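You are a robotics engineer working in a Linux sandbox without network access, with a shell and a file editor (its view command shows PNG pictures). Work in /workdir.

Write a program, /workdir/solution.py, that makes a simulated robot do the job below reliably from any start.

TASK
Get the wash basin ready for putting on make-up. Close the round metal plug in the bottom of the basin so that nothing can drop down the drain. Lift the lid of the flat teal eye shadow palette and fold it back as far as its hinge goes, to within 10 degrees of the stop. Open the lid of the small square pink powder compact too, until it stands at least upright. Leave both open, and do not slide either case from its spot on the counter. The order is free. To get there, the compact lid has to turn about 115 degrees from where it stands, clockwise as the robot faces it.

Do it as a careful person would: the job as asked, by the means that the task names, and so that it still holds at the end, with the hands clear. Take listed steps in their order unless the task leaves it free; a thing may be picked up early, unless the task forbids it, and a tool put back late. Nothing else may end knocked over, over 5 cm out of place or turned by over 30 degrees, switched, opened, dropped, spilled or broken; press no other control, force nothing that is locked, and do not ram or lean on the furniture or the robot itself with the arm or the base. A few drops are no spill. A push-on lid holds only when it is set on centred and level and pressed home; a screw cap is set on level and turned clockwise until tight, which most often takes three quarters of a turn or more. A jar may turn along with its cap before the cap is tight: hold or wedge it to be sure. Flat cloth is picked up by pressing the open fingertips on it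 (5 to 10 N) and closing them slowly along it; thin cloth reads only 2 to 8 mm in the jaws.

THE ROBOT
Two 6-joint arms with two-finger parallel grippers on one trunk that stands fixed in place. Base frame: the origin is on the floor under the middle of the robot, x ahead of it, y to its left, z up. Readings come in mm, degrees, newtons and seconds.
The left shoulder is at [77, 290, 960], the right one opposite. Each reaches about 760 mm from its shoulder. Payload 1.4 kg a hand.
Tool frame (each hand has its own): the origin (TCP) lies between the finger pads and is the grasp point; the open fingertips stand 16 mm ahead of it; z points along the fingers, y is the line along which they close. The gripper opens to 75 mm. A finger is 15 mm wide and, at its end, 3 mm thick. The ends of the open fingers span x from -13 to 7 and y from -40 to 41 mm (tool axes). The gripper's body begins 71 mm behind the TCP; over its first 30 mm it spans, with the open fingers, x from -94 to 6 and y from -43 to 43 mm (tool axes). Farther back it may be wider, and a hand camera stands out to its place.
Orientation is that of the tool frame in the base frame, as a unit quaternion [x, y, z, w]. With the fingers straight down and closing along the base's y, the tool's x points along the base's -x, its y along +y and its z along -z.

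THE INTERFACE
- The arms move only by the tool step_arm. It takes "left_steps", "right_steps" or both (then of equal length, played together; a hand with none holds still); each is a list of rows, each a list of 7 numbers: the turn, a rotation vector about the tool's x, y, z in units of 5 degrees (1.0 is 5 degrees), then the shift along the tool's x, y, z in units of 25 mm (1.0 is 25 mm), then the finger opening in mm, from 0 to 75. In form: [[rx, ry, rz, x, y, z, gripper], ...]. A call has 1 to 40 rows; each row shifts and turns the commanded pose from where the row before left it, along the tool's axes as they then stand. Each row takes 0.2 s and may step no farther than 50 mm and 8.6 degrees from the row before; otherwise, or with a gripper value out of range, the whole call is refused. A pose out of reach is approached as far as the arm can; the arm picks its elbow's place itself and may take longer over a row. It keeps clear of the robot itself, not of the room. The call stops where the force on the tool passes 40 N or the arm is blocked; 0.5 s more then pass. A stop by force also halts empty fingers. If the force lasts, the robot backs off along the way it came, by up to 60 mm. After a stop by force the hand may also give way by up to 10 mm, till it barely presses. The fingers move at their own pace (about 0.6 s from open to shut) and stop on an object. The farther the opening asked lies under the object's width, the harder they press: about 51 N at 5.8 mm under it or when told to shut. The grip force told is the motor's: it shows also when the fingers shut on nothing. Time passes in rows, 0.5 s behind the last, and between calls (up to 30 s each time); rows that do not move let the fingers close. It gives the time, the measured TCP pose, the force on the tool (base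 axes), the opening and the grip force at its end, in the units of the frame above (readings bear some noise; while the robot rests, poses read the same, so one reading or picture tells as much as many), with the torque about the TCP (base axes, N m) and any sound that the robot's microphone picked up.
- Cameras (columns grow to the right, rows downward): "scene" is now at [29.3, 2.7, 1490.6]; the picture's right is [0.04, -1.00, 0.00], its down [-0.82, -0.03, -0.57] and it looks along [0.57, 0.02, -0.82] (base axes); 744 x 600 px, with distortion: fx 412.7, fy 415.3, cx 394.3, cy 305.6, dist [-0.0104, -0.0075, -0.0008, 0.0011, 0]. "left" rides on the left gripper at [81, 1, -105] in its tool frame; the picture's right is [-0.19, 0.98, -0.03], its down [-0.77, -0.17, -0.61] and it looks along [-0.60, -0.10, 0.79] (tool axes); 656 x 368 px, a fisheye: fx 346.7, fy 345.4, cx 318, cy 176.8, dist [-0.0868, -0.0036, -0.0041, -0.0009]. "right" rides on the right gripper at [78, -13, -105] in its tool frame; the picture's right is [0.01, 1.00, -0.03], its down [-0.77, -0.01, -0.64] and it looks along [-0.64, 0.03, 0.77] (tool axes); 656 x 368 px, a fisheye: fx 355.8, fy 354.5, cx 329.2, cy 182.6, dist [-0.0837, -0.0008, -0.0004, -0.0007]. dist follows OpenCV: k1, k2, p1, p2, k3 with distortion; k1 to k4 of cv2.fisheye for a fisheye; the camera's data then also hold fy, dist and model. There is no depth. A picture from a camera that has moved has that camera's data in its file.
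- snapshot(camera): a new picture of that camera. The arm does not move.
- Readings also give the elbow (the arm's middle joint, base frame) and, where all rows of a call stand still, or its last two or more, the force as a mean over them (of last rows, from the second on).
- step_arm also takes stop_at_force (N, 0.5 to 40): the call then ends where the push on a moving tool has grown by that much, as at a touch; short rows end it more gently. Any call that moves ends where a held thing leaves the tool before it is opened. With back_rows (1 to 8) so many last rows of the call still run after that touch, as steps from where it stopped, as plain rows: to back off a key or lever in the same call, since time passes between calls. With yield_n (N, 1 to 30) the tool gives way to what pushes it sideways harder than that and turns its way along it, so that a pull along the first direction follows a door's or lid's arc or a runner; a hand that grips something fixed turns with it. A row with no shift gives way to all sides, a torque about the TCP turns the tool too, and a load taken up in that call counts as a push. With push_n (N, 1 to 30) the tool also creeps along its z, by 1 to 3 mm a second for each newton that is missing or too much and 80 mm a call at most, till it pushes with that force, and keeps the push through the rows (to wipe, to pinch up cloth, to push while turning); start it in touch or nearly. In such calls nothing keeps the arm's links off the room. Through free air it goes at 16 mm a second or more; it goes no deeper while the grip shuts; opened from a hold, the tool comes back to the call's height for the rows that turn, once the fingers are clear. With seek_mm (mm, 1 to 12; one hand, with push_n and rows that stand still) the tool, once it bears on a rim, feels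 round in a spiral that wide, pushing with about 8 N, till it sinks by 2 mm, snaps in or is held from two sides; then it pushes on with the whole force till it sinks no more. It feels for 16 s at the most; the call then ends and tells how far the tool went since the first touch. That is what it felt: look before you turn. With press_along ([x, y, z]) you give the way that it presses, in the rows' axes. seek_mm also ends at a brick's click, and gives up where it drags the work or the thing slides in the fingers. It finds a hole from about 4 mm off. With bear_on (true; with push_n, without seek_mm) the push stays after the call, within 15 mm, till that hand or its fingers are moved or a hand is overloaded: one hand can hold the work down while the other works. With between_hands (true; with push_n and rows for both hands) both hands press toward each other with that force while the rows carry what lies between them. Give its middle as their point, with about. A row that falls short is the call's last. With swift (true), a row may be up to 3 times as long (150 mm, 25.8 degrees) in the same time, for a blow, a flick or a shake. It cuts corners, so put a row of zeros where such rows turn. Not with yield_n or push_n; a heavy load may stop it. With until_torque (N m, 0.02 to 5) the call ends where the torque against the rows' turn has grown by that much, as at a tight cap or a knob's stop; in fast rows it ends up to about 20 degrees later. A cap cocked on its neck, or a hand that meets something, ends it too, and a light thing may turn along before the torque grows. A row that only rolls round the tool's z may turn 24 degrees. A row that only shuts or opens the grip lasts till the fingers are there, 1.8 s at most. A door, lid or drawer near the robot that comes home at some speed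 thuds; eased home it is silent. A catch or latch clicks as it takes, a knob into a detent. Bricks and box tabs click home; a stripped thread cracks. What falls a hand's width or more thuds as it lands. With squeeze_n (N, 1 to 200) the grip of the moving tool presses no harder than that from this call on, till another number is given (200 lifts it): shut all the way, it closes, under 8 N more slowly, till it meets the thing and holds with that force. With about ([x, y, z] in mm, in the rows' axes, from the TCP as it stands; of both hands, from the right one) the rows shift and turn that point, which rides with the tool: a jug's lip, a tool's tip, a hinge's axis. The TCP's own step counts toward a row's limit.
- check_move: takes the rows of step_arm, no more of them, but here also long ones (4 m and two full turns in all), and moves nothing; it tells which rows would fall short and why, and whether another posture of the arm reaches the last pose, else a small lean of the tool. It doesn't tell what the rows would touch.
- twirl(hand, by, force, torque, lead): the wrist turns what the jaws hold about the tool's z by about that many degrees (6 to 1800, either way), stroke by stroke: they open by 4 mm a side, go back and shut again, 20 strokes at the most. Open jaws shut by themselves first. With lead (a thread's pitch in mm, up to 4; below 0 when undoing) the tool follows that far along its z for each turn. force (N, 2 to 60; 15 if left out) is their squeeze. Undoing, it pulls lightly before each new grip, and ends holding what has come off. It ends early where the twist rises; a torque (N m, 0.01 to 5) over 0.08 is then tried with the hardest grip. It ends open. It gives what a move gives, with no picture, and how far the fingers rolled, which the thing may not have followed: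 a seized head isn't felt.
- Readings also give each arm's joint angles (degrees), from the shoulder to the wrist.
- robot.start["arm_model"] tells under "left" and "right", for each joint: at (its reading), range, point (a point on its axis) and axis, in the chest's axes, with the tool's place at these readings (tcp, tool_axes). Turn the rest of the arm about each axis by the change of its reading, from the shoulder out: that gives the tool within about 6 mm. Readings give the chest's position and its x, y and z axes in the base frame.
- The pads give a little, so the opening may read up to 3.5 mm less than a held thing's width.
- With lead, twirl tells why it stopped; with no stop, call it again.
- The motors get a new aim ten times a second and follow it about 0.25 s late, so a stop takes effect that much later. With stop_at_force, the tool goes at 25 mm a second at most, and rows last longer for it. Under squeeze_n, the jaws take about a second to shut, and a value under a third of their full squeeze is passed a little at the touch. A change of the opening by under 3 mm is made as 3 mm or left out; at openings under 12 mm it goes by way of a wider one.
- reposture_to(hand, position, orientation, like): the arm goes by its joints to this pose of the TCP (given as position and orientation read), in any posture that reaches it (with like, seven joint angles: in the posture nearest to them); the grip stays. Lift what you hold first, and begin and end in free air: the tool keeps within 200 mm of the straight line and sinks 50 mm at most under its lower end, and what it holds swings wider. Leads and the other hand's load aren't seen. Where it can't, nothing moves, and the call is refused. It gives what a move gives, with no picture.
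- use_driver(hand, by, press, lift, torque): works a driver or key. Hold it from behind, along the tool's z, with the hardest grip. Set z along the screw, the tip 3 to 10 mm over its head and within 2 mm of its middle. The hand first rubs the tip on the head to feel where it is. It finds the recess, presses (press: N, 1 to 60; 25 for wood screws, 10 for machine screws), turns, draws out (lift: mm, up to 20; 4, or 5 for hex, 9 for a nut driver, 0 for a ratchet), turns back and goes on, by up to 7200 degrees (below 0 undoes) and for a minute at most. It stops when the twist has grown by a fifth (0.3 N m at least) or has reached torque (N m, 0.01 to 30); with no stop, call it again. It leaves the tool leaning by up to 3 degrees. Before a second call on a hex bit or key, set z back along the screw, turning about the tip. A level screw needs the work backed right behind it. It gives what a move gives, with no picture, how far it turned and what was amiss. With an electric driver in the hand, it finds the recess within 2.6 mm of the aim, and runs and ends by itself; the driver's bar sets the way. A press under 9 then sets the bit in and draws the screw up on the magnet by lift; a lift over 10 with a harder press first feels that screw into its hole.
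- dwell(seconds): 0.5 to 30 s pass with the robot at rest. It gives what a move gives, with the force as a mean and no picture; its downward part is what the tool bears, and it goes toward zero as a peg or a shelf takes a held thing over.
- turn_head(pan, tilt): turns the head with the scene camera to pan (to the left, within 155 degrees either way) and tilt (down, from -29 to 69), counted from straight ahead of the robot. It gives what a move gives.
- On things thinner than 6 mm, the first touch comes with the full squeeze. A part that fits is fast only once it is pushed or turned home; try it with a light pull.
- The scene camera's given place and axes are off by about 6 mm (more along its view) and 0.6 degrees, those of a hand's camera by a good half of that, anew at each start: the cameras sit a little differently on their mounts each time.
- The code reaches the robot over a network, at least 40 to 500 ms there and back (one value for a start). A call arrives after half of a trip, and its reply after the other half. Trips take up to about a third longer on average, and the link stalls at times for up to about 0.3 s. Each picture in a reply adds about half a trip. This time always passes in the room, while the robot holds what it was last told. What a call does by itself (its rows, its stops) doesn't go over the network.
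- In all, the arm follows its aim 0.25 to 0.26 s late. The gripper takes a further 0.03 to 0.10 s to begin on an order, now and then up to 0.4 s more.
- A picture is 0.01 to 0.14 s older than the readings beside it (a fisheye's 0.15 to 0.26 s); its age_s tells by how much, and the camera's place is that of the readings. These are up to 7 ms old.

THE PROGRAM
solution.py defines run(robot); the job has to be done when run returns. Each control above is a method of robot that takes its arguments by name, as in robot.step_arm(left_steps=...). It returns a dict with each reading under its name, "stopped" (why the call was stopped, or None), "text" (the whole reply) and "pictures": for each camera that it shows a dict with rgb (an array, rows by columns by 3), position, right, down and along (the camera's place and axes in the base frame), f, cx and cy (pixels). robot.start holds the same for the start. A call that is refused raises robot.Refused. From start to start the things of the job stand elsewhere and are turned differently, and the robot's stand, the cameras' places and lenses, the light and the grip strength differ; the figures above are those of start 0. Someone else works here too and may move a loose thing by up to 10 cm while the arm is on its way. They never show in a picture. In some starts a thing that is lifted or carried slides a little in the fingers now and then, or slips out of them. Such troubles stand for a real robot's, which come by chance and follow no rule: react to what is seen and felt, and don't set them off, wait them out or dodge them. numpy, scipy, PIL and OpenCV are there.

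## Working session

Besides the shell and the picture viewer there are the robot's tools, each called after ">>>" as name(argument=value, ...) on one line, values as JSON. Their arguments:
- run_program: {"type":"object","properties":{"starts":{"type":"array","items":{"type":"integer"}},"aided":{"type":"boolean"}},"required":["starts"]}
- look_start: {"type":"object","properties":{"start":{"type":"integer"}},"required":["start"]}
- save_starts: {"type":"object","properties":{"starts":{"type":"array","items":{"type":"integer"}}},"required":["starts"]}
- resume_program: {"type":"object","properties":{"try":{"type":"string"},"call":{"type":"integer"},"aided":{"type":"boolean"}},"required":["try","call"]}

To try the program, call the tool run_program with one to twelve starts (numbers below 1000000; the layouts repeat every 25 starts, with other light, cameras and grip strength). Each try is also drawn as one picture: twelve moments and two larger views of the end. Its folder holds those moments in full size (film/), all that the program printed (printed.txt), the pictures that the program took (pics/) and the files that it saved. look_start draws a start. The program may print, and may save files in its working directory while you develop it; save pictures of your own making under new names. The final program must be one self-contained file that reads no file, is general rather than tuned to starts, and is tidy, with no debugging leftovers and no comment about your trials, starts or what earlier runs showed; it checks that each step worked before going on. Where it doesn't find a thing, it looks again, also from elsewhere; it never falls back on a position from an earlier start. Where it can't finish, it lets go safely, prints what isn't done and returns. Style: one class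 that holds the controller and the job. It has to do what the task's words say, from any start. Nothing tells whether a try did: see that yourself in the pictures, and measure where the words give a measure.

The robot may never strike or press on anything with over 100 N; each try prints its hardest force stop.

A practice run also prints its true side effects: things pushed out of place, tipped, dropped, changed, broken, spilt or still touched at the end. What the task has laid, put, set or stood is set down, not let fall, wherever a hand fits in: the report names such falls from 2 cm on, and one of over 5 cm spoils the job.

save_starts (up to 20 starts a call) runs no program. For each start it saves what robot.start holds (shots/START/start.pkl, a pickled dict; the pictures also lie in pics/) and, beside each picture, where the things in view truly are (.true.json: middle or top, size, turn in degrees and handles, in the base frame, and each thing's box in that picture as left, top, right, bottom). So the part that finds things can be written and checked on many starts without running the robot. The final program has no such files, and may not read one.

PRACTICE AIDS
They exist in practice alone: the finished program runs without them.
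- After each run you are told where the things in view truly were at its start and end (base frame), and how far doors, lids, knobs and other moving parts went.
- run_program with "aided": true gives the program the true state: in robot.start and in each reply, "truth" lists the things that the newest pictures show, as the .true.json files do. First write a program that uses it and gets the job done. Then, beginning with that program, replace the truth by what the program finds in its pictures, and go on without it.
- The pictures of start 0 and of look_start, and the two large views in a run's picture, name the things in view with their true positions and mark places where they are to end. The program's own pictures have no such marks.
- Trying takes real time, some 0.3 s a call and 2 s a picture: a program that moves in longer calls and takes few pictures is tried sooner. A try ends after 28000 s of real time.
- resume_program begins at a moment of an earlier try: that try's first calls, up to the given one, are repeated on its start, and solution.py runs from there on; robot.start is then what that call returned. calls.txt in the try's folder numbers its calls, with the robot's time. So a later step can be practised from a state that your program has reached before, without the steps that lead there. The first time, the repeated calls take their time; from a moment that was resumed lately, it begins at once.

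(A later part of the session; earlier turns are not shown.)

```bash
cd /workdir && cat src/b_ways.py src/c_robot.py src/d_job.py
```

```text
NEARLY_SHUT, AJAR, TIPPED = 18, 60, 4
TIGHT = 73.2  # from this span on, the open jaws go over a case only when they are square to it
DRAG_RADIUS = 46  # how far from the palette's middle the counter's friction acts
OPEN_ENOUGH = {"palette": 108, "compact": 94}


def bowl_depth(places):
    """How far the bowl lies below the counter at places that are counted from the plug."""
    return PLUG_DEPTH * np.maximum(0, 1 - ((np.subtract(places, [-22, 10]) / [130, 200]) ** 2).sum(-1)) ** 0.75


def case_spheres(case):
    """Spheres (x, y, z, radius) that cover a case."""
    width, depth = CASE_SIZE[case.kind]
    base = np.array(list(product(np.linspace(12 - width / 2, width / 2 - 12, 4), (12 - depth / 2, depth / 2 - 12), [10]))) * case.scale
    return np.c_[apply(case.frame, np.vstack([base, apply(lid_swing(case, case.lid), base)])), np.full(16, 18)]


def finger_gap(first, second):
    """Distance between the fingers of two tool poses, as seen along the case's depth."""
    if abs(first[:3, 1] @ second[:3, 1]) < 0.5:
        return np.inf
    shapes = [apply(tool, FINGER_SHAPE)[:, [0, 2]] for tool in (first, second)]
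    normals = unit(np.vstack([np.roll(shape, 1, 0) - shape for shape in shapes])) @ [[0, 1], [-1, 0]]
    a, b = (shape @ normals.T for shape in shapes)
    return np.maximum(a.min(0) - b.max(0), b.min(0) - a.max(0)).max()


def edge_grip(case, x, lean, side, depth, up=1, roll=0, across=Y):
    """A pinch on two opposite edges of the shut case, from above (up = 1) or from below.

    With a roll above 0 the rear finger reaches deeper; depth is that of the other one. Where the
    jaws barely fit, the way brings the deeper finger to its edge first.
    """
    length = CASE_SIZE[case.kind] @ across[:2]
    span = length + TAB_LENGTH * (up > 0 and abs(x) < 5) * across[1]
    spare, along, lead = 75 - span * case.scale, np.cross(across, Z), -1 if roll < 0 else 1
    full, edge = depth + span * np.sin(np.radians(abs(roll))), case.scale * (length / 2 if lead > 0 else span - length / 2)

    def stage(sunk, gap, tilt):
        tip = x * along - lead * (edge + gap) * across + (LID_TOP * case.scale * (up > 0) - up * sunk) * Z
        return turn(along, up * tilt, tip) @ astride(tip + 37.5 * lead * across, lean, side, up, across)

    way = [stage(-14, spare / 2, roll), stage(full, spare / 2, roll)]
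    if spare < 12:
        way[:1] = [stage(-10, 6, 11 * lead), stage(8, 6, 11 * lead), stage(8, -1.5, 11 * lead), stage(max(full, 10), -1.5, roll)]
    if span * case.scale > TIGHT:
        way[3:] = [stage(3.5 + 1.3 * tilt, -2.5, tilt * lead) for tilt in (6, 3.5, 1.5)] + [stage(6, -1.5, 0), stage(min(full, 9), 0, 0)]
    tab = apply(inverse(way[-1]), list(product((-7.5, 7.5), [0], (13, 17))))[:, [0, 2]].tolist()
    grazes = span == length and max(cv2.pointPolygonTest(np.float32(FINGER_SHAPE[:, [0, 2]]), p, True) for p in tab) > -4
    part = lid_swing(case, case.lid * (up > 0))
    return SimpleNamespace(way=part @ way, frame=part @ way[-1], later=[], normal=up * part[:3, 2], rise=25, span=span,
                           opening=75, part="lid" if up > 0 else "base", lid=case.lid,
                           cost=0.1 * abs(lean) + 0.15 * abs(x) + 100 * grazes * across[1])


def face_grip(case, x, lean, side, lid):
    """A pinch on both faces of the lid when it stands at this angle."""
    front = CASE_SIZE[case.kind][1] * case.scale / 2
    edge = lid_swing(case, lid) @ pose([x, front, (HINGE_HEIGHT + LID_TOP) * case.scale / 2], spin(0, -np.pi / 2))
    way = [edge @ astride(-0.7 * front * Z, lean, side) @ pose(back * unit(EYE - TIP)) for back in (25, 0)]
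    return SimpleNamespace(way=way, frame=way[-1], later=[], normal=edge[:3, 2], rise=-10, span=LID_TOP - HINGE_HEIGHT,
                           opening=40, part="faces", lid=lid, place=(x, lean, side), cost=0.1 * abs(lean) + 0.3 * abs(x))


def clamped(held, swing):
    """A case in the tool's frame with its lid flat between the jaws, and the changes still open to it."""
    lid = lid_swing(held, held.lid)
    normal = (held.frame @ lid)[:3, 2]
    frame = nudge(np.r_[ORIGIN, np.degrees(np.cross(normal, Y) * np.sign(normal[1]))]) @ held.frame
    frame[1, 3] -= apply(frame @ lid, Z * (HINGE_HEIGHT + LID_TOP) * held.scale / 2)[1]

    def about(axis, point):
        return np.r_[np.radians(np.cross(axis, Z * BASE_TOP - point)), axis]

    pinch, spread = inverse(frame)[:3, 3], np.zeros((7, 7))
    spread[:3, :3] = lid[:3, :3] * [3, 3, 0.7]
    spread[:6, 3:6] = np.transpose([about(axis, pinch) for axis in (lid[:3, :3] * [0.5, 0.5, 2]).T])
    spread[:, 6] = np.r_[about(-swing * X, hinge(held)), swing]
    return changed(held, frame=frame), spread


def standing(case, stance, droop):
    """The motion that stands the case's lid at an angle to the counter, the base hanging down to its front edge."""
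    front = Y * CASE_SIZE[case.kind][1] * case.scale / 2
    return turn(X, -droop, front) @ lid_swing(case, stance + droop - case.lid)


def in_gap(case, place, stance, radius, angle):
    """The tool with its fingers at an angle to the base and their tips between base and lid, as counted from the hinge."""
    rotation = face_grip(case, *place, stance).frame[:3, :3]
    return pose(apply(lid_swing(case, angle), hinge(case) + [place[0], radius, 0]), rotation) @ pose(-TIP)


def lid_spread(case, place, stance):
    """Shut fingertips that come down on the base. As they part, one turns the lid back and the other keeps the base down."""
    depth = CASE_SIZE[case.kind][1] * case.scale
    end, slant = np.radians([STOP + 2 if case.kind == "palette" else STOP - 3, stance])
    sides = np.cos([end - slant, slant]) / np.sin(end)
    span = min(80, (depth - 9) / sides.max())
    out, apart = span * sides[0], spin(0, slant)[:, 2]
    way = [in_gap(case, place, stance, *at) for at in ((depth + 18, case.lid / 2), (out + 12, min(25, case.lid / 2)), (out, 0))]
    frame = way[2] = pose(3 * apart + (1.5 + 5.5 * abs(way[2][2, 0])) * Z) @ way[2]
    return SimpleNamespace(way=way, frame=frame, later=[pose((span - 6) / 2 * apart) @ frame], stroke=(span - 6) * apart,
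                           normal=Z, rise=15, opening=0, span=0, part="none",
                           cost=0.4 * abs(place[0]) + 0.1 * abs(place[1]) + 0.7 * abs(stance - 56))


def lid_push(case, place, stance):
    """Shut fingertips that push the lid back near its edge, while its own weight keeps the base down."""
    lever = CASE_SIZE[case.kind][1] * case.scale - 14
    frame, *later = (in_gap(case, place, stance + (STOP - angle) / 4, lever, angle) for angle in np.linspace(case.lid - 13, STOP + 2, 7))
    return SimpleNamespace(way=[in_gap(case, place, stance + (STOP + 13 - case.lid) / 4, lever + 32, case.lid / 2), frame],
                           frame=frame, later=later, stroke=None, normal=Z, rise=15, opening=0, span=0, part="none",
                           cost=0.8 * abs(place[0]) + 0.1 * abs(place[1]) + 0.2 * stance + 120)


def rim_pushes(case, degrees):
    """Pushes on the sides of a shut case that turn it by an angle, each about the pivot that friction gives it."""
    half = np.r_[CASE_SIZE[case.kind], 0] * case.scale / 2
    for (normal, share, rub), side in product(((Y, 0.8, 0), (Y, 0.55, 0.3), (Y, 0.3, 0.3), (X, 0.55, 0.85)), (1, -1)):
        outward, along = side * normal, np.sign(degrees) * side * np.cross(Z, normal)
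        point, force = half * (outward + share * along) + LID_TOP * case.scale * Z, rub * along - outward
        pivot = np.cross(Z, force) * DRAG_RADIUS ** 2 / np.cross(point, force)[2]
        yield SimpleNamespace(point=point, outward=outward, pivot=pivot, degrees=degrees,
                              motion=turn(Z, degrees, pivot), cost=4 + 15 * rub ** 2)


def side_push(rotation, depth, point, outward, motions):
    """Shut fingertips that come down beside a point of the lid's rim and follow it through the case's motions."""
    fingers = SHUT_FINGERS @ rotation.T
    lowest = fingers[fingers[:, 2].argmin()]
    low = fingers[fingers[:, 2] < lowest[2] + depth - 1]
    touch = low[(low @ outward).argmin()]
    frame = pose(point - [*touch[:2], lowest[2] + depth], rotation)
    before, slant = pose((2 + depth / 3) * outward) @ frame, np.degrees(np.arccos(rotation[2] @ unit(EYE - TIP)))
    return SimpleNamespace(way=[pose((depth + 12) * Z) @ before, before], frame=before, normal=Z, rise=20, opening=0, span=0,
                           part="none", later=[pose(apply(motion, point) - point) @ frame for motion in motions],
                           cost=0.3 * (lowest - touch) @ outward + 12 - depth + 0.05 * slant + 3 * max(0, slant - 72))


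def stand_off(case, grip):
    """The pose before a grip's way in from which the camera sees the whole case, the fingers well clear of it."""
    start = grip.way[0]
    shifts = np.array(list(product(range(-60, 161, 10), [0], range(-160, 1, 10))), float)
    shifts = shifts[shifts @ start[:3, :3].T @ grip.normal >= grip.rise]
    points = apply(inverse(start), case_spheres(changed(case, frame=np.eye(4)))[:, :3]) - shifts[:, None]
    bearings = np.degrees(np.arctan2(EYE[0] - points[..., 0], points[..., 2] - EYE[2]))
    hidden = np.maximum(0, np.abs(bearings - 38) - 18).mean(1)
    near = np.maximum(0, 65 - np.linalg.norm((points - TIP)[..., ::2], axis=-1).min(1))
    return start @ pose(shifts[np.argmin(40 * hidden + 10 * near + np.linalg.norm(shifts, axis=1))])


class Basin:
    """The controller and the job."""

    def __init__(self, robot):
        self.robot = robot
        self.state = dict(robot.start)
        self.aim = {hand: self.tool(hand) for hand in HANDS}
        self.opening = {hand: 75.0 for hand in HANDS}
        self.way = {hand: np.zeros(6) for hand in HANDS}
        self.mount = {}
        self.held = {}
        self.seen = self.first_view = self.untouched = self.room = None
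        self.bottle_front = 20
        self.homes = {}
        self.lids = {}
        self.exits = {}
        self.slipped = []
        self.chance = np.random.default_rng(0)

    # ---- readings

    def tool(self, hand):
        return pose(self.state[hand + "_position"], Rotation.from_quat(self.state[hand + "_orientation"]).as_matrix())

    def joints(self, hand):
        read = np.delete(self.state[hand + "_joint angles"], 2)
        return read + np.clip(joints_for(hand, self.tool(hand)) - read, -0.3, 0.3) / 3

    def width(self, hand):
        return self.state[hand + "_gripper_width"]

    def lag(self, hand):
        """How far each joint stays behind its aim."""
        return joints_for(hand, self.aim[hand]) - self.joints(hand)

    def check_holds(self):
        lost = [self.held.pop(hand) for hand, held in list(self.held.items()) if self.width(hand) < 0.6 * held.width]
        if lost:
            raise RuntimeError(f"the {lost[0].kind} has slipped from a hand")

    def look(self, name):
        self.state.update(self.robot.snapshot(camera=name))
        shot = self.state["pictures"][name]
        u, _, v = np.linalg.svd(np.column_stack([shot["right"], shot["down"], shot["along"]]))
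        camera = self.tool(name) @ self.mount[name] if name in self.mount else pose(shot["position"], u @ v)
        matrix = np.array([[shot["f"], 0, shot["cx"]], [0, shot["fy"], shot["cy"]], [0, 0, 1]])
        self.seen = SimpleNamespace(rgb=np.asarray(shot["rgb"], np.float32), camera=camera, matrix=matrix,
                                    dist=np.array(shot["dist"], float), fisheye=shot["model"] == "fisheye")
        return self.seen

    # ---- motion

    def follow(self, paths, **options):
        """Plays a list of poses for each hand named. Returns why it stopped early, or None."""
        count = max(len(path) for path in paths.values())
        for first in range(0, count, 40):
            steps, aims = {}, {}
            for hand, path in paths.items():
                aims[hand], steps[hand + "_steps"] = self.aim[hand], []
                for index in range(first, min(count, first + 40)):
                    target = path[min(index, len(path) - 1)]
                    change = inverse(aims[hand]) @ target
                    steps[hand + "_steps"].append(np.r_[twist(change) / 5, change[:3, 3] / 25, self.opening[hand]].tolist())
                    turned = joints_for(hand, target) - joints_for(hand, aims[hand])
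                    aims[hand], self.way[hand] = target, np.clip(self.way[hand] + turned / JOINT_PLAY, -1, 1)
            self.state.update(self.robot.step_arm(**steps, **options))
            self.aim.update(aims)
            reason = self.state["stopped"] or ("out of reach" if "out of reach" in self.state["text"] else None)
            if reason:
                self.aim.update({hand: self.tool(hand) for hand in paths})
            self.check_holds()
            if reason:
                return reason
        return None

    def line(self, hand, *targets, mm=25, degrees=6):
        """Poses on straight lines from the hand's aim through the targets."""
        start, path = self.aim[hand], []
        for target in targets:
            shift, spun = target[:3, 3] - start[:3, 3], twist(target @ inverse(start))
            count = int(max(np.linalg.norm(shift) / mm, np.linalg.norm(spun) / degrees)) + 1
            path += [nudge(np.r_[shift, spun] * step / count, start[:3, 3]) @ start for step in range(1, count + 1)]
            start = target
        return path

    def sweep(self, hand, *postures):
        """Poses that take the joints evenly from the hand's aim through the postures."""
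        start, path = joints_for(hand, self.aim[hand]), []
        for posture in postures:
            count = int(np.abs(posture - start).max() / 5) + 1
            path += [chain(hand, q)[0] for q in np.linspace(start, posture, count + 1)[1:]]
            start = posture
        return self.line(hand, *path, mm=48, degrees=8.4)

    def move(self, hand, *targets, mm=25, degrees=6, **options):
        return self.follow({hand: self.line(hand, *targets, mm=mm, degrees=degrees)}, **options)

    def grip(self, hand, opening, **options):
        self.opening[hand] = float(opening)
        self.follow({hand: [self.aim[hand]] * 2}, **options)
        return self.width(hand)

    @staticmethod
    def loaded(hand, tool, force):
        """The aim at which the soft arm, staying in this pose, exerts a force with its fingertips."""
        q = joints_for(hand, tool)
        return chain(hand, q + np.degrees(force @ jacobian(hand, q, TIP)[:3] / JOINT_STIFFNESS))[0]

    def press_on(self, hand, force):
        """Pushes with the fingertips for a moment. A hand that holds the work pushes back."""
        shares = np.r_[np.linspace(0, 1, 9), 1, 1, np.linspace(1, 0.15, 6)]
        self.follow({side: [self.loaded(side, self.aim[side], share * (force if side == hand else -force)) for share in shares]
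                     for side in (hand, *self.held)})

    def settle(self, hand, target, point=TIP, tries=4, within=1.5, mm=8):
        """Brings a tool point to its place in the target pose, leaving the last millimetres to the light joints."""
        goal, wanted = apply(target, point), self.posture(hand, target, point)
        for _ in range(tries):
            q, here = self.joints(hand), apply(self.tool(hand), point)
            change = wanted - q
            coarse = np.linalg.norm(goal - here) > 9 or abs(change[1:4].sum()) > 3.5 or np.abs(change[[0, 4, 5]]).max() > 4
            change *= np.abs(change) > ([0.35, 0.5, 0, 0, 0, 0.4] if coarse else [0.5, 90, 90, 90, 0, 0.6])
            rest = goal - here - apply(chain(hand, q + change)[0], point) + apply(chain(hand, q)[0], point)
            light = np.radians(jacobian(hand, q + change, point)[:3]) * [0, 0, 1, 1, 1, 0]
            change += light.T @ np.linalg.solve(light @ light.T + 0.3 * np.eye(3), rest - 0.3 * (not coarse) * (goal - here))
            lead = self.lag(hand) + JOINT_PLAY * (np.sign(change) - self.way[hand]) * (np.abs(change) > 0.5)
            lead = np.clip(lead, -MOST_LEAD, MOST_LEAD)
            count = int(max(np.linalg.norm(goal - here) / mm, np.abs(change).max() / 4)) + 1
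            postures = [q + lead + change * min(1, step / count) for step in range(1, count + 2)]
            eased = postures[-1] - JOINT_PLAY * np.eye(6)[1] * (np.sign(change[1]) or self.way[hand][1])
            path = [chain(hand, posture)[0] for posture in postures + [eased, eased]]
            if self.move(hand, *path, mm=45) or "leant" in self.state["text"]:
                raise RuntimeError(f"the {hand} arm is in something's way")
            if np.linalg.norm(apply(self.tool(hand), point) - goal) < within:
                return

    # ---- planning

    @staticmethod
    def spheres(hand, posture):
        """Centres and radii of spheres that cover the arm down to the gripper's body."""
        tool, points, directions = chain(hand, posture)
        motor = apply(pose(points[4], axes(-MIRROR[hand] * directions[4], directions[3])), list(product((-17, 17), (-17, 17), [81])))
        centres = np.vstack([apply(tool, HAND_SPHERES[:, :3]), motor, np.linspace(points[2], points[3], 5)])
        return centres, np.r_[HAND_SPHERES[:, 3], [16] * 4, 50, [42] * 4]

    def room_gap(self, points):
        """Distance of points from the robot's table, the walls and the fittings behind the bowl."""
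        p = apply(inverse(self.room), points)
        taps = from_box(p, [60, -115, 0], [220, 60, 95])
        shelf = from_box(p, [135, -270, 215], [220, -85, 440])
        bottle = from_box(p, [self.bottle_front, -250, 0], [220, -155, 185])
        switches = from_box(p, [-290, 315, 360], [-190, 340, 440])
        table = from_box(points, [-200, -520, 880], [200, 520, 922])
        wall = 340 - p[:, 1] + np.maximum(0, -450 - p[:, 0])
        return np.min([wall, 205 - p[:, 0], taps, shelf, bottle, switches, table], axis=0)

    def clearance(self, hand, posture):
        """The arm's distance from the room; the counter, whose height is seen best, counts as 15 mm lower."""
        centres, radii = self.spheres(hand, posture)
        p = apply(inverse(self.room), centres)
        p[:, 2] += bowl_depth(p[:, :2])
        counter = from_box(p, [-240, -285, -800], [220, 340, 0])
        return (np.minimum(self.room_gap(centres), 15 + np.where(counter > 0, counter, p[:, 2])) - radii).min()

    @staticmethod
    def slack(posture):
        """Degrees left to the nearest joint limit, or millimetres to the stretched arm."""
        bend = posture[2] - STRAIGHT_ELBOW
        return min((posture - JOINT_RANGE[:, 0]).min(), (JOINT_RANGE[:, 1] - posture).min(), bend * abs(bend) / 51)

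    def posture(self, hand, target, point=TIP):
        """The joints for a pose. Where it is just out of reach, the tool tilts about a point, mostly in the jaws' plane."""
        def tilted(x):
            return joints_for(hand, target @ nudge(np.r_[ORIGIN, x * [0.25, 1, 0.25]], point))

        x = least_squares(lambda x: np.r_[x / 5, max(0, 5 - self.slack(tilted(x)))], ORIGIN).x
        if self.slack(tilted(x)) < 1 or np.linalg.norm(x) > 30:
            raise RuntimeError("a pose is out of reach")
        return tilted(x)

    def aside(self, hand, target):
        """A pose in free air, shifted as far as it takes to keep the arm clear of the room."""
        def crowding(shift):
            return np.r_[shift / 8, max(0, 25 - self.clearance(hand, joints_for(hand, pose(shift) @ target)))]

        return pose(least_squares(crowding, ORIGIN).x) @ target

    def viewpoints(self, hand, target, distance=230):
        """Postures from which the hand's camera sees a point, the best first."""
        found = []
        for azimuth, elevation, roll, more in product(range(0, 360, 20), (40, 50, 60, 70), (-60, -30, 0, 30, 60), (0, 60)):
            sight = spin(2, np.radians(azimuth)) @ spin(1, np.radians(elevation)) @ X
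            rotation = axes(sight, -Z) @ spin(2, np.radians(roll)) @ spin(1, np.radians(45))
            posture = joints_for(hand, pose(target - (distance + more) * sight - rotation @ EYE, rotation))
            if self.slack(posture) > 6 and self.clearance(hand, posture) > 35:
                found.append((0.15 * abs(roll) + 0.15 * more + 0.05 * abs(posture[5]) - elevation, posture))
        return [posture for _, posture in sorted(found, key=lambda item: item[0])]

    def tip_spheres(self, hand, posture):
        """Centres and radii of spheres that cover the fingers and what they hold."""
        balls = np.vstack([FINGER_SPHERES] + ([case_spheres(self.held[hand])] if hand in self.held else []))
        return apply(chain(hand, posture)[0], balls[:, :3]), balls[:, 3]

    def route(self, hand, goal):
        """Postures that lead to a goal, by a detour where the room or the other arm is in the way."""
        def parts(side, posture):
            return [np.concatenate(both) for both in zip(self.spheres(side, posture), self.tip_spheres(side, posture))]

        def margins(posture):
            centres, radii = self.tip_spheres(hand, posture)
            free = (np.minimum(self.room_gap(centres), centres[:, 2] - self.room[2, 3] - 70) - radii).min()
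            upright = (chain(hand, posture)[0] @ held.frame)[2, 2] if held and held.grip.part == "faces" else 1
            return self.clearance(hand, posture), free, sphere_gap(parts(hand, posture), other), 40 + 50 * upright

        def risk(stations):
            gaps = np.array([margins(q) for a, b in zip(stations, stations[1:]) for q in np.linspace(a, b, 10)])
            gone = np.cumsum(np.repeat(np.abs(np.diff(stations, axis=0)).max(1), 10) / 9 * (np.arange(len(gaps)) % 10 > 0))[:, None]
            wanted = np.minimum(np.minimum(gaps[0] + 0.5 * gone, gaps[-1] + 0.5 * (gone[-1] - gone)), 40)
            return (wanted - gaps).max()

        held, other = self.held.get(hand), parts(OTHER[hand], self.joints(OTHER[hand]))
        best, least = np.linspace(self.joints(hand), goal, 4), np.inf
        for attempt in range(250):
            trial = best.copy()
            if attempt:
                trial[1:3] += self.chance.uniform() * (self.chance.normal(0, 14, (2, 6)) + self.chance.uniform(0, 0.4) * (PARKED - best[1:3]))
                trial[1:3] = np.clip(trial[1:3], JOINT_RANGE[:, 0] + [14, 14, 25, 14, 14, 14], JOINT_RANGE[:, 1] - 14)
            cost = risk(trial)
            if cost < least - 1:
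                best, least = trial, cost
            if least < 4:
                break
        return best[1:]

    def travel(self, hand, goal):
        for _ in range(3):
            if np.abs(goal - self.joints(hand)).max() < 2:
                return
            reason = self.follow({hand: self.sweep(hand, *self.route(hand, goal))})
            if reason and "force" in reason:
                break
            if not reason:
                # In free air a large lag can only mean that the aim on record has drifted from the robot's own.
                self.aim[hand] = chain(hand, self.joints(hand) + np.clip(self.lag(hand), -MOST_LEAD / 2, MOST_LEAD / 2))[0]
                return
        raise RuntimeError(f"the {hand} arm was stopped on its way")

    # ---- finding things

    def spot(self, kind):
        """Finds a shut case with the head's camera, turning the head and the arms aside if need be."""
        for attempt, pan in enumerate((None, 15, 45, -15)):
            if pan is not None:
                self.state.update(self.robot.turn_head(pan=pan, tilt=52))
            if attempt > 1:
                self.follow({hand: self.sweep(hand, PARKED - [0, 0, 8 * attempt, 0, 0, 0]) for hand in HANDS})
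            view = self.look("scene")
            case = spot_case(view, kind, USUAL_COUNTER_HEIGHT)
            if case is not None:
                return changed(case, tab=tab_evidence(view, case))
        raise RuntimeError(f"the {kind} is nowhere to be seen")

    def spot_again(self, case):
        """Finds the shut palette after it has turned by less than a right angle."""
        found = self.spot(case.kind)
        return changed(found, frame=found.frame @ turn(Z, 180 * (found.frame[:3, 1] @ case.frame[:3, 1] < 0)))

    def survey(self):
        """Sets the room's frame: over the plug on the counter's level, x toward the taps."""
        self.calibrate()
        palette, compact = (self.spot(kind).frame[:3, 3] for kind in CASE_SIZE)
        view = self.first_view = self.seen
        plug, clearness = spot_plug(view, (palette + compact) / 2 - PLUG_DEPTH * Z, 230)
        if clearness < 0.025:
            raise RuntimeError("the plug is nowhere to be seen")
        heading = edge_heading(view, plug + PLUG_DEPTH * Z)
        turns = [spin(2, heading + quarter * np.pi / 2) for quarter in range(4)]
        self.room = pose(plug + PLUG_DEPTH * Z, max(turns, key=lambda r: r[:, 1] @ (palette - compact)))
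        self.bottle_front = max(20, apply(inverse(self.room), compact)[0] + 55)

    def calibrate(self):
        """Raises the hands and finds how their cameras sit, from the fingertips against changing backgrounds."""
        views = {hand: [] for hand in HANDS}
        for swing in (60, 45, 30, 15, 0):
            self.follow({hand: self.sweep(hand, PARKED + [0, 0, 0, swing, 0, 0]) for hand in HANDS})
            for hand in HANDS:
                views[hand].append(self.look(hand))
        for hand, (*others, view) in views.items():
            light = np.percentile([each.rgb.max(-1) for each in (*others, view)], 75, axis=0)
            self.mount[hand] = fit_mount(view, light, inverse(self.tool(hand)) @ view.camera)

    def track(self, name, case, spread, least=0.18, any_lid=False):
        """The case as a new picture shows it; the columns of spread are the changes that are to be expected."""
        view = self.look(name)
        rough = match_case(view, case, spread, any_lid) if case.lid or any_lid or spread.max() > 5 else case
        fit = fit_case(view, rough, np.clip(spread, -5, 5), (5, 3, 3) if rough.lid else (12, 6, 4, 3))
        if fit.support < 0.7 and rough is case:
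            other = fit_case(view, match_case(view, case, 2 * spread), spread, (8, 4, 3))
            fit = other if other.miss < fit.miss - 0.15 else fit
        if fit.support < least:
            raise RuntimeError(f"the {name} camera has lost the {case.kind}")
        return fit

    @staticmethod
    def nearer_hand(case):
        return min(HANDS, key=lambda hand: np.linalg.norm(case.frame[:3, 3] - shoulder(hand)))

    def inspect(self, kind):
        """Finds a case and, from close by, the side that bears its tab."""
        case = self.spot(kind)
        centre = apply(case.frame, LID_TOP * Z)
        hand = self.nearer_hand(case)
        postures, tab = self.viewpoints(hand, centre), case.tab
        for _ in range(4):
            if not postures:
                break
            self.travel(hand, postures[0])
            close = self.track(hand, case, FAR, least=0.5)
            tab = tab + tab_evidence(self.seen, close)
            if np.diff(np.sort(tab))[-1] > 0.12:
                break
            eyes = [apply(chain(hand, q)[0], EYE) for q in postures]
            postures = [q for q, eye in zip(postures, eyes) if np.linalg.norm(eye - eyes[0]) > 50]
        self.travel(hand, PARKED)
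        if np.linalg.norm(self.spot(kind).frame[:3, 3] - case.frame[:3, 3]) > 5:
            raise RuntimeError(f"the {kind} has been moved")
        return changed(case, frame=case.frame @ turn(Z, 90 * np.argmax(tab)))

    def off_wall(self, case):
        """The case shifted by as little as its lid needs to fold back beside the wall."""
        lid = apply(lid_swing(case, STOP), rounded_box(*CASE_SIZE[case.kind], HINGE_HEIGHT, LID_TOP) * case.scale)
        excess = max(0, apply(inverse(self.room) @ case.frame, lid)[:, 1].max() - SIDE_WALL)
        return changed(case, frame=pose(-excess * self.room[:3, 1]) @ case.frame)

    def from_above(self, case):
        """The case where the head's camera sees it on the counter, with the arms out of the way."""
        for hand in HANDS:
            self.travel(hand, PARKED)
        return self.track("scene", case, ON_COUNTER, least=0.15, any_lid=True)
```

```bash
cd /workdir && cat src/e_case.py
```

```text
    # ---- gripping a case

    @staticmethod
    def lifting_grips(case):
        if case.kind == "compact":
            choices = [(0, 0, X), (0, 0, Y)]
        else:
            end = CASE_SIZE[case.kind][0] * case.scale / 2 - 10
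            choices = product([side * x for x in (30, 42, end) for side in (-1, 1)], (-8, -4, 0, 4, 8), [Y])
        grips = []
        for (x, roll, across), lean, side, deepest in product(choices, range(-60, 61, 4), (1, -1), (12, 9)):
            depth = deepest + abs(lean) / 20 - 1.1 * abs(roll)
            if depth > 5:
                grip = edge_grip(case, x, lean, side, depth, roll=roll, across=across)
                grips.append(changed(grip, cost=grip.cost + 0.5 * abs(roll) + 14 - depth))
        return grips

    @staticmethod
    def lid_places(case):
        end = CASE_SIZE[case.kind][0] * case.scale / 2 - 12
        return product((0,) if case.kind == "compact" else (0, -end / 2, end / 2, -end, end), range(-70, 71, 5), (1, -1))

    def setting_grips(self, case):
        stances = {130: 28, STOP + TIPPED: 0, 103: 6 if case.kind == "compact" else 25, 88: 30, 75: 32, 62: 35, 53: 38, 45: 45}
        grips = [face_grip(case, *place, stance) for place in self.lid_places(case) for stance in stances]
        return [changed(grip, cost=grip.cost + stances[grip.lid],
                        later=[standing(changed(case, lid=grip.lid), grip.lid, max(0, STOP - grip.lid)) @ grip.frame])
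                for grip in grips]

    def folding_grips(self, case):
        places = [place for place in self.lid_places(case) if abs(place[0]) < 35]
        pushes = product(places, (6, 12, 18, 26, 34)) if case.kind == "palette" else ()
        return [lid_spread(case, *way) for way in product(places, (33, 38, 44, 50, 56, 63, 70))] + [lid_push(case, *way) for way in pushes]

    @staticmethod
    def passing_grips(held, up):
        """Pinches on the lid (up = 1) or on the base of a held case that keep clear of the holder's fingers."""
        def cleared(grip):
            return changed(grip, cost=grip.cost + 3 * max(0, 7 - finger_gap(grip.frame, inverse(held.frame))))

        if up < 0:
            places, depth, roll = (-18, 18, -21, 21), 8 * held.scale, 0.7
        else:
            places, depth, roll = ((-22, 22), 6.5, 2) if held.kind == "palette" else ((0,), 7, -2)
        return [min((cleared(edge_grip(held, x, lean, side, depth, up, roll)) for x in places), key=lambda grip: grip.cost)
                for lean, side in product((-34, -17, 17, 34), (1, -1))]

    def best_grip(self, frame, grips, hands=HANDS):
        """The hand and the grip that suit a case in this pose best; without any, the score is minus infinity."""
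        best = SimpleNamespace(score=-np.inf)
        for grip, hand in product(sorted(grips, key=lambda grip: grip.cost), hands):
            postures = [joints_for(hand, frame @ tool) for tool in (grip.frame, *grip.later[-1:])]
            slack = min(self.slack(q) for q in postures)
            score = min(slack, 25) - 2 * max(0, 14 - slack) - grip.cost
            if slack > 3 and score > best.score:
                gap = min(self.clearance(hand, q) for q in (*postures, joints_for(hand, frame @ grip.way[0])))
                score -= max(0, 35 - gap) + 5 * max(0, 19 - gap)
                if gap > 0 and score > best.score and all(self.slack(joints_for(hand, frame @ tool)) > 2 for tool in grip.way):
                    best = changed(grip, hand=hand, score=score)
        return best

    def approach(self, case, grip, any_lid=False):
        """Follows a grip's way in, steering by the hand's camera. Returns the case as last seen."""
        def placed(tool):
            swing = case.lid * (case.lid > NEARLY_SHUT) - grip.lid if grip.part in ("lid", "faces") else 0
            return case.frame @ lid_swing(case, swing) @ tool

        def missing(tool):
            return apply(inverse(placed(tool)) @ self.tool(hand), TIP) - TIP

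        if grip.score == -np.inf:
            raise RuntimeError(f"the {case.kind} is out of the fingers' reach")
        hand, planned, tight = grip.hand, case, grip.span * case.scale > TIGHT
        self.opening[hand] = 75.0
        start = inverse(case.frame) @ self.aside(hand, case.frame @ stand_off(case, grip))
        self.travel(hand, self.posture(hand, case.frame @ start))
        case = self.track(hand, case, FAR, least=0.4, any_lid=any_lid)
        self.held = {holder: with_lid(held, case.lid) for holder, held in self.held.items()}
        if self.held and abs(case.lid - grip.lid) > 20:
            raise RuntimeError("the lid doesn't stand as expected")
        self.homes.setdefault(case.kind, planned)
        if grip.span > 65:
            self.grip(hand, 70)  # only a short stroke opens the jaws to their very end
        self.opening[hand] = grip.opening
        outward = grip.normal @ grip.frame[:3, :3]
        self.exits[hand] = outward + unit(EYE - TIP)
        for share in (0.2, 0.65) if grip.rise > 10 else (0, 0.3, 0.65):
            self.settle(hand, placed((1 - share) * start + share * grip.way[0]), tries=2, within=4, mm=15)
            case = self.track(hand, case, NEAR)
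        self.untouched, way, index, again = (self.seen, case), [*grip.way, grip.way[-1]], 0, False
        for _ in range(len(way) + 13):
            target = placed(way[index])
            along = unit(np.cross(target[:3, 1], target[:3, :3] @ outward))
            target[:3, 3] += along * np.clip((apply(self.tool(hand), TIP) - apply(target, TIP)) @ along, -1, 1)
            self.settle(hand, target, tries=3, mm=4)
            case = self.track(hand, case, NEAR, least=0 if index else 0.18)
            if tight and index >= len(way) - 2 and missing(way[index]) @ outward > 2.5:
                self.press_on(hand, case.frame[:3, :3] @ grip.normal * (-6 if self.held else -8))
                case = self.track(hand, case, NEAR, least=0)
            miss = missing(way[index])
            caught = grip.span > 0 and miss @ outward > 5.5 and not (tight and 2 < index < len(way) - 2)
            if caught and again:
                index, again = 0, False
            else:
                again = caught or (not again and index == 0 and np.linalg.norm(miss * [1, 2, 1]) > 6)
                index += not again
            if index >= len(way) - (np.linalg.norm(miss) < 3):
                return case
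        raise RuntimeError(f"the {hand} fingers don't get round the {case.kind}")

    def take(self, case, grip, any_lid=False):
        """Pinches the case. Returns where it stood before it was touched, as this arm reads it."""
        case, hand = self.approach(case, grip, any_lid), grip.hand
        expected = grip.span * case.scale
        width = self.grip(hand, max(0, expected - 9), squeeze_n=20) + 0.4
        if width < expected - 6:
            self.grip(hand, grip.opening)
            self.settle(hand, self.tool(hand) @ pose(-6 * unit(self.exits[hand])), tries=2, mm=4)
            width = self.grip(hand, max(0, expected - 9), squeeze_n=20) + 0.4
        if abs(width - expected) > 2.5 + 0.04 * expected * (not self.held):
            raise RuntimeError(f"the {hand} hand has missed the {case.kind}")
        if not self.held and not case.lid:
            case = rescaled(self.seen, case, width / grip.span)
        width = self.grip(hand, 0, squeeze_n=200)
        self.held[hand] = changed(case, frame=inverse(self.tool(hand)) @ case.frame, grip=grip, width=width)
        self.review(hand)
        return rescaled(*self.untouched, case.scale).frame

    def review(self, hand, swing=3):
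        """Looks how the case lies in the hand. Only a hand on the lid's faces sees how far it is open."""
        held = self.held[hand]
        if held.grip.part == "faces":
            self.held[hand], spread = clamped(held, swing)
            case = self.track(hand, self.carried(hand), spread, least=0)
        else:
            case = changed(self.track(hand, self.carried(hand), NEAR, least=0), lid=held.lid)
        self.held[hand] = changed(case, frame=inverse(self.tool(hand)) @ case.frame)
        return self.held[hand]

    def carried(self, hand):
        return changed(self.held[hand], frame=self.tool(hand) @ self.held[hand].frame)

    def release(self, hand):
        """Lets go of what the hand holds, if anything, and draws the fingers away from the work."""
        self.grip(hand, self.held.pop(hand).grip.opening if hand in self.held else 75)
        self.withdraw(hand)

    def withdraw(self, hand):
        if hand in self.exits:
            away = self.aside(hand, self.aim[hand] @ pose(70 * unit(self.exits.pop(hand))))
            self.move(hand, *[chain(hand, self.posture(hand, tool))[0] for tool in self.line(hand, away, mm=10)])

    def lift(self, hand, height=40):
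        start, aim = self.tool(hand), self.aim[hand]
        self.move(hand, pose(50 * Z) @ aim, mm=5)
        if self.tool(hand)[2, 3] < start[2, 3] + 12:
            self.move(hand, aim)
            self.release(hand)
            raise RuntimeError("the case doesn't come off the counter")
        self.move(hand, self.aside(hand, pose((height - 30) * Z) @ self.aim[hand] @ pose(-20 * Z)), mm=10)

    def set_down(self, hand, home, stance):
        """Stands the case on a spot, front edge first and its lid at this angle to the counter, and lets go."""
        def over(height, droop=0):
            return pose(height * Z) @ home @ standing(held, stance, droop) @ inverse(held.frame)

        held = self.held[hand]
        above = over(42, max(0, held.lid - stance)) @ pose(30 * unit(EYE - TIP))
        self.travel(hand, self.posture(hand, self.aside(hand, above)))
        held = self.review(hand, swing=12 + (STOP - held.lid) / 3)
        pivot, droop = apply(held.frame, hinge(held)), max(0, held.lid - stance)
        self.settle(hand, over(14, droop), pivot)
        for angle in np.arange(droop, 10, -12):
            self.settle(hand, over(2, angle), pivot, tries=1, mm=3)
        for height in (-3, -9, -15):
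            self.settle(hand, over(height), pivot, tries=1, mm=2)
            if apply(self.tool(hand), pivot)[2] > apply(over(height), pivot)[2] + 3.5:
                break
        self.lids[held.kind] = min(stance, held.lid, STOP)
        self.release(hand)

    # ---- working with both hands

    def meeting(self, holder, held, grips, swing):
        """The other hand's best grip on a held case, with the posture in which the holder offers it."""
        hand = OTHER[holder]
        now = np.r_[self.joints(holder), self.joints(hand)]

        def stations(grip):
            hold, half = inverse(held.frame), lid_swing(held, swing / 2)
            away = pose(35 * grip.normal) @ grip.frame @ pose(35 * unit(EYE - TIP))
            return [(hold, grip.frame), (inverse(half) @ hold, half @ grip.frame),
                    (hold, stand_off(held, grip)), (inverse(half) @ hold, half @ away)]

        def merit(frame, index, floor):
            score = -grips[index].cost - from_box(frame[:3, 3], [320, -150, 980], [450, 150, 1200])
            score -= 60 * (held.lid > 30) * max(0, -0.1 - (frame @ turn(X, -swing / 2))[2, 2])
            postures, ease = [], 30
            for side, tool in zip((holder, hand) * 4, np.concatenate(tools[index])):
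                q = joints_for(side, frame @ tool)
                ease = min(ease, self.slack(q), 82 - abs(q[4] - 90), 165 - q[2])
                postures.append((side, q))
                if score + 1.5 * ease < floor:
                    return -np.inf
            score += 1.5 * ease - 0.02 * np.abs(np.r_[postures[0][1], postures[1][1]] - now).sum()
            if score > floor:
                gap = min(sphere_gap(self.spheres(*a), self.spheres(*b)) for a, b in zip(postures[::2], postures[1::2]))
                score += min(0, gap - 25) + min(0, *(self.clearance(*item) - 50 for item in postures))
            return score

        tools, found = [stations(grip) for grip in grips], [(-100, pose(), 0)] * 4
        for rotation in Rotation.random(2500, self.chance).as_matrix():
            frame = pose(self.chance.uniform([330, -120, 990], [440, 120, 1180]), rotation)
            found += [(merit(frame, index, found[3][0]), frame, index) for index in range(len(grips))]
            found = sorted(found, key=lambda item: -item[0])[:4]
        for size, rank in product(np.linspace(1, 0.2, 150), range(4)):
            score, frame, index = found[rank]
            frame = nudge(size * self.chance.normal(size=6) * np.repeat([20, 10], 3), frame[:3, 3]) @ frame
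            found[rank] = max(found[rank], (merit(frame, index, score), frame, index), key=lambda item: item[0])
        score, frame, index = max(found, key=lambda item: item[0])
        return changed(grips[index], hand=hand, score=score, offer=joints_for(holder, frame @ inverse(held.frame)))

    def base_grips(self, held, setting):
        """Pinches on the base, the dearer the worse the other hand can reach the lid's faces later on."""
        grips, faces = self.passing_grips(held, -1), [face_grip(held, *setting.place, AJAR)]
        for grip in grips:
            ajar = changed(held, frame=inverse(grip.frame), lid=AJAR)
            grip.cost += max(0, 20 - self.meeting(OTHER[setting.hand], ajar, faces, STOP - AJAR).score)
        return grips

    def join(self, holder, grips, swing=0, any_lid=False):
        """The free hand takes one of these grips on the case that the holder has."""
        grip = self.meeting(holder, self.held[holder], grips, swing)
        if grip.score + grip.cost < -15:
            raise RuntimeError("the hands find no place to meet")
        self.travel(grip.hand, PARKED)
        self.travel(holder, grip.offer)
        self.review(holder)
        self.take(self.carried(holder), grip, any_lid)

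    def unfold(self, upper, angle):
        """Turns the lid, which the upper hand holds, and the base apart until they stand at this angle."""
        paths, half = {}, (angle - self.held[upper].lid) / 2
        for hand, held in self.held.items():
            swings = np.linspace(0, half if hand == upper else -half, 20)
            paths[hand] = [self.aim[hand] @ held.frame @ lid_swing(held, swing) @ inverse(held.frame) for swing in swings]
        if self.follow(paths):
            raise RuntimeError("the hands were stopped while turning the lid")
        self.held = {hand: with_lid(held, angle) for hand, held in self.held.items()}

    def next_hold(self, setting, unsure):
        """Gives the base to the lower hand, and turns the lid farther with a new grip of the upper one."""
        upper, lower = setting.hand, OTHER[setting.hand]
        if lower not in self.held:
            self.release(lower)
            self.join(upper, self.base_grips(self.review(upper), setting), any_lid=unsure)
        self.release(upper)
        held = self.review(lower)
        if held.lid < 35:
            self.join(lower, self.passing_grips(held, 1), AJAR - held.lid, unsure)
            self.unfold(upper, AJAR)
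            for squeeze in (6, 200):  # seats the base anew, so that no strain is left to shut the lid
                self.grip(lower, 0, squeeze_n=squeeze)
        else:
            self.join(lower, [face_grip(held, *setting.place, held.lid)], STOP - held.lid, unsure)
            self.unfold(upper, STOP - 2)

    def open_in_hands(self, setting):
        """Opens the lifted case between the hands, until the one that is to set it down carries it by the lid."""
        upper, troubles = setting.hand, 0
        for _ in range(14):
            try:
                self.next_hold(setting, unsure=troubles > 0)
                troubles = 0
            except RuntimeError as trouble:
                troubles += 1
                if troubles > 5 or not self.held:
                    raise
                print(f"Trying again, as {trouble}.")
            if upper in self.held and self.held[upper].grip.part == "faces":
                self.release(OTHER[upper])
                return self.travel(OTHER[upper], PARKED)
        raise RuntimeError("the hands don't get the lid open")
```

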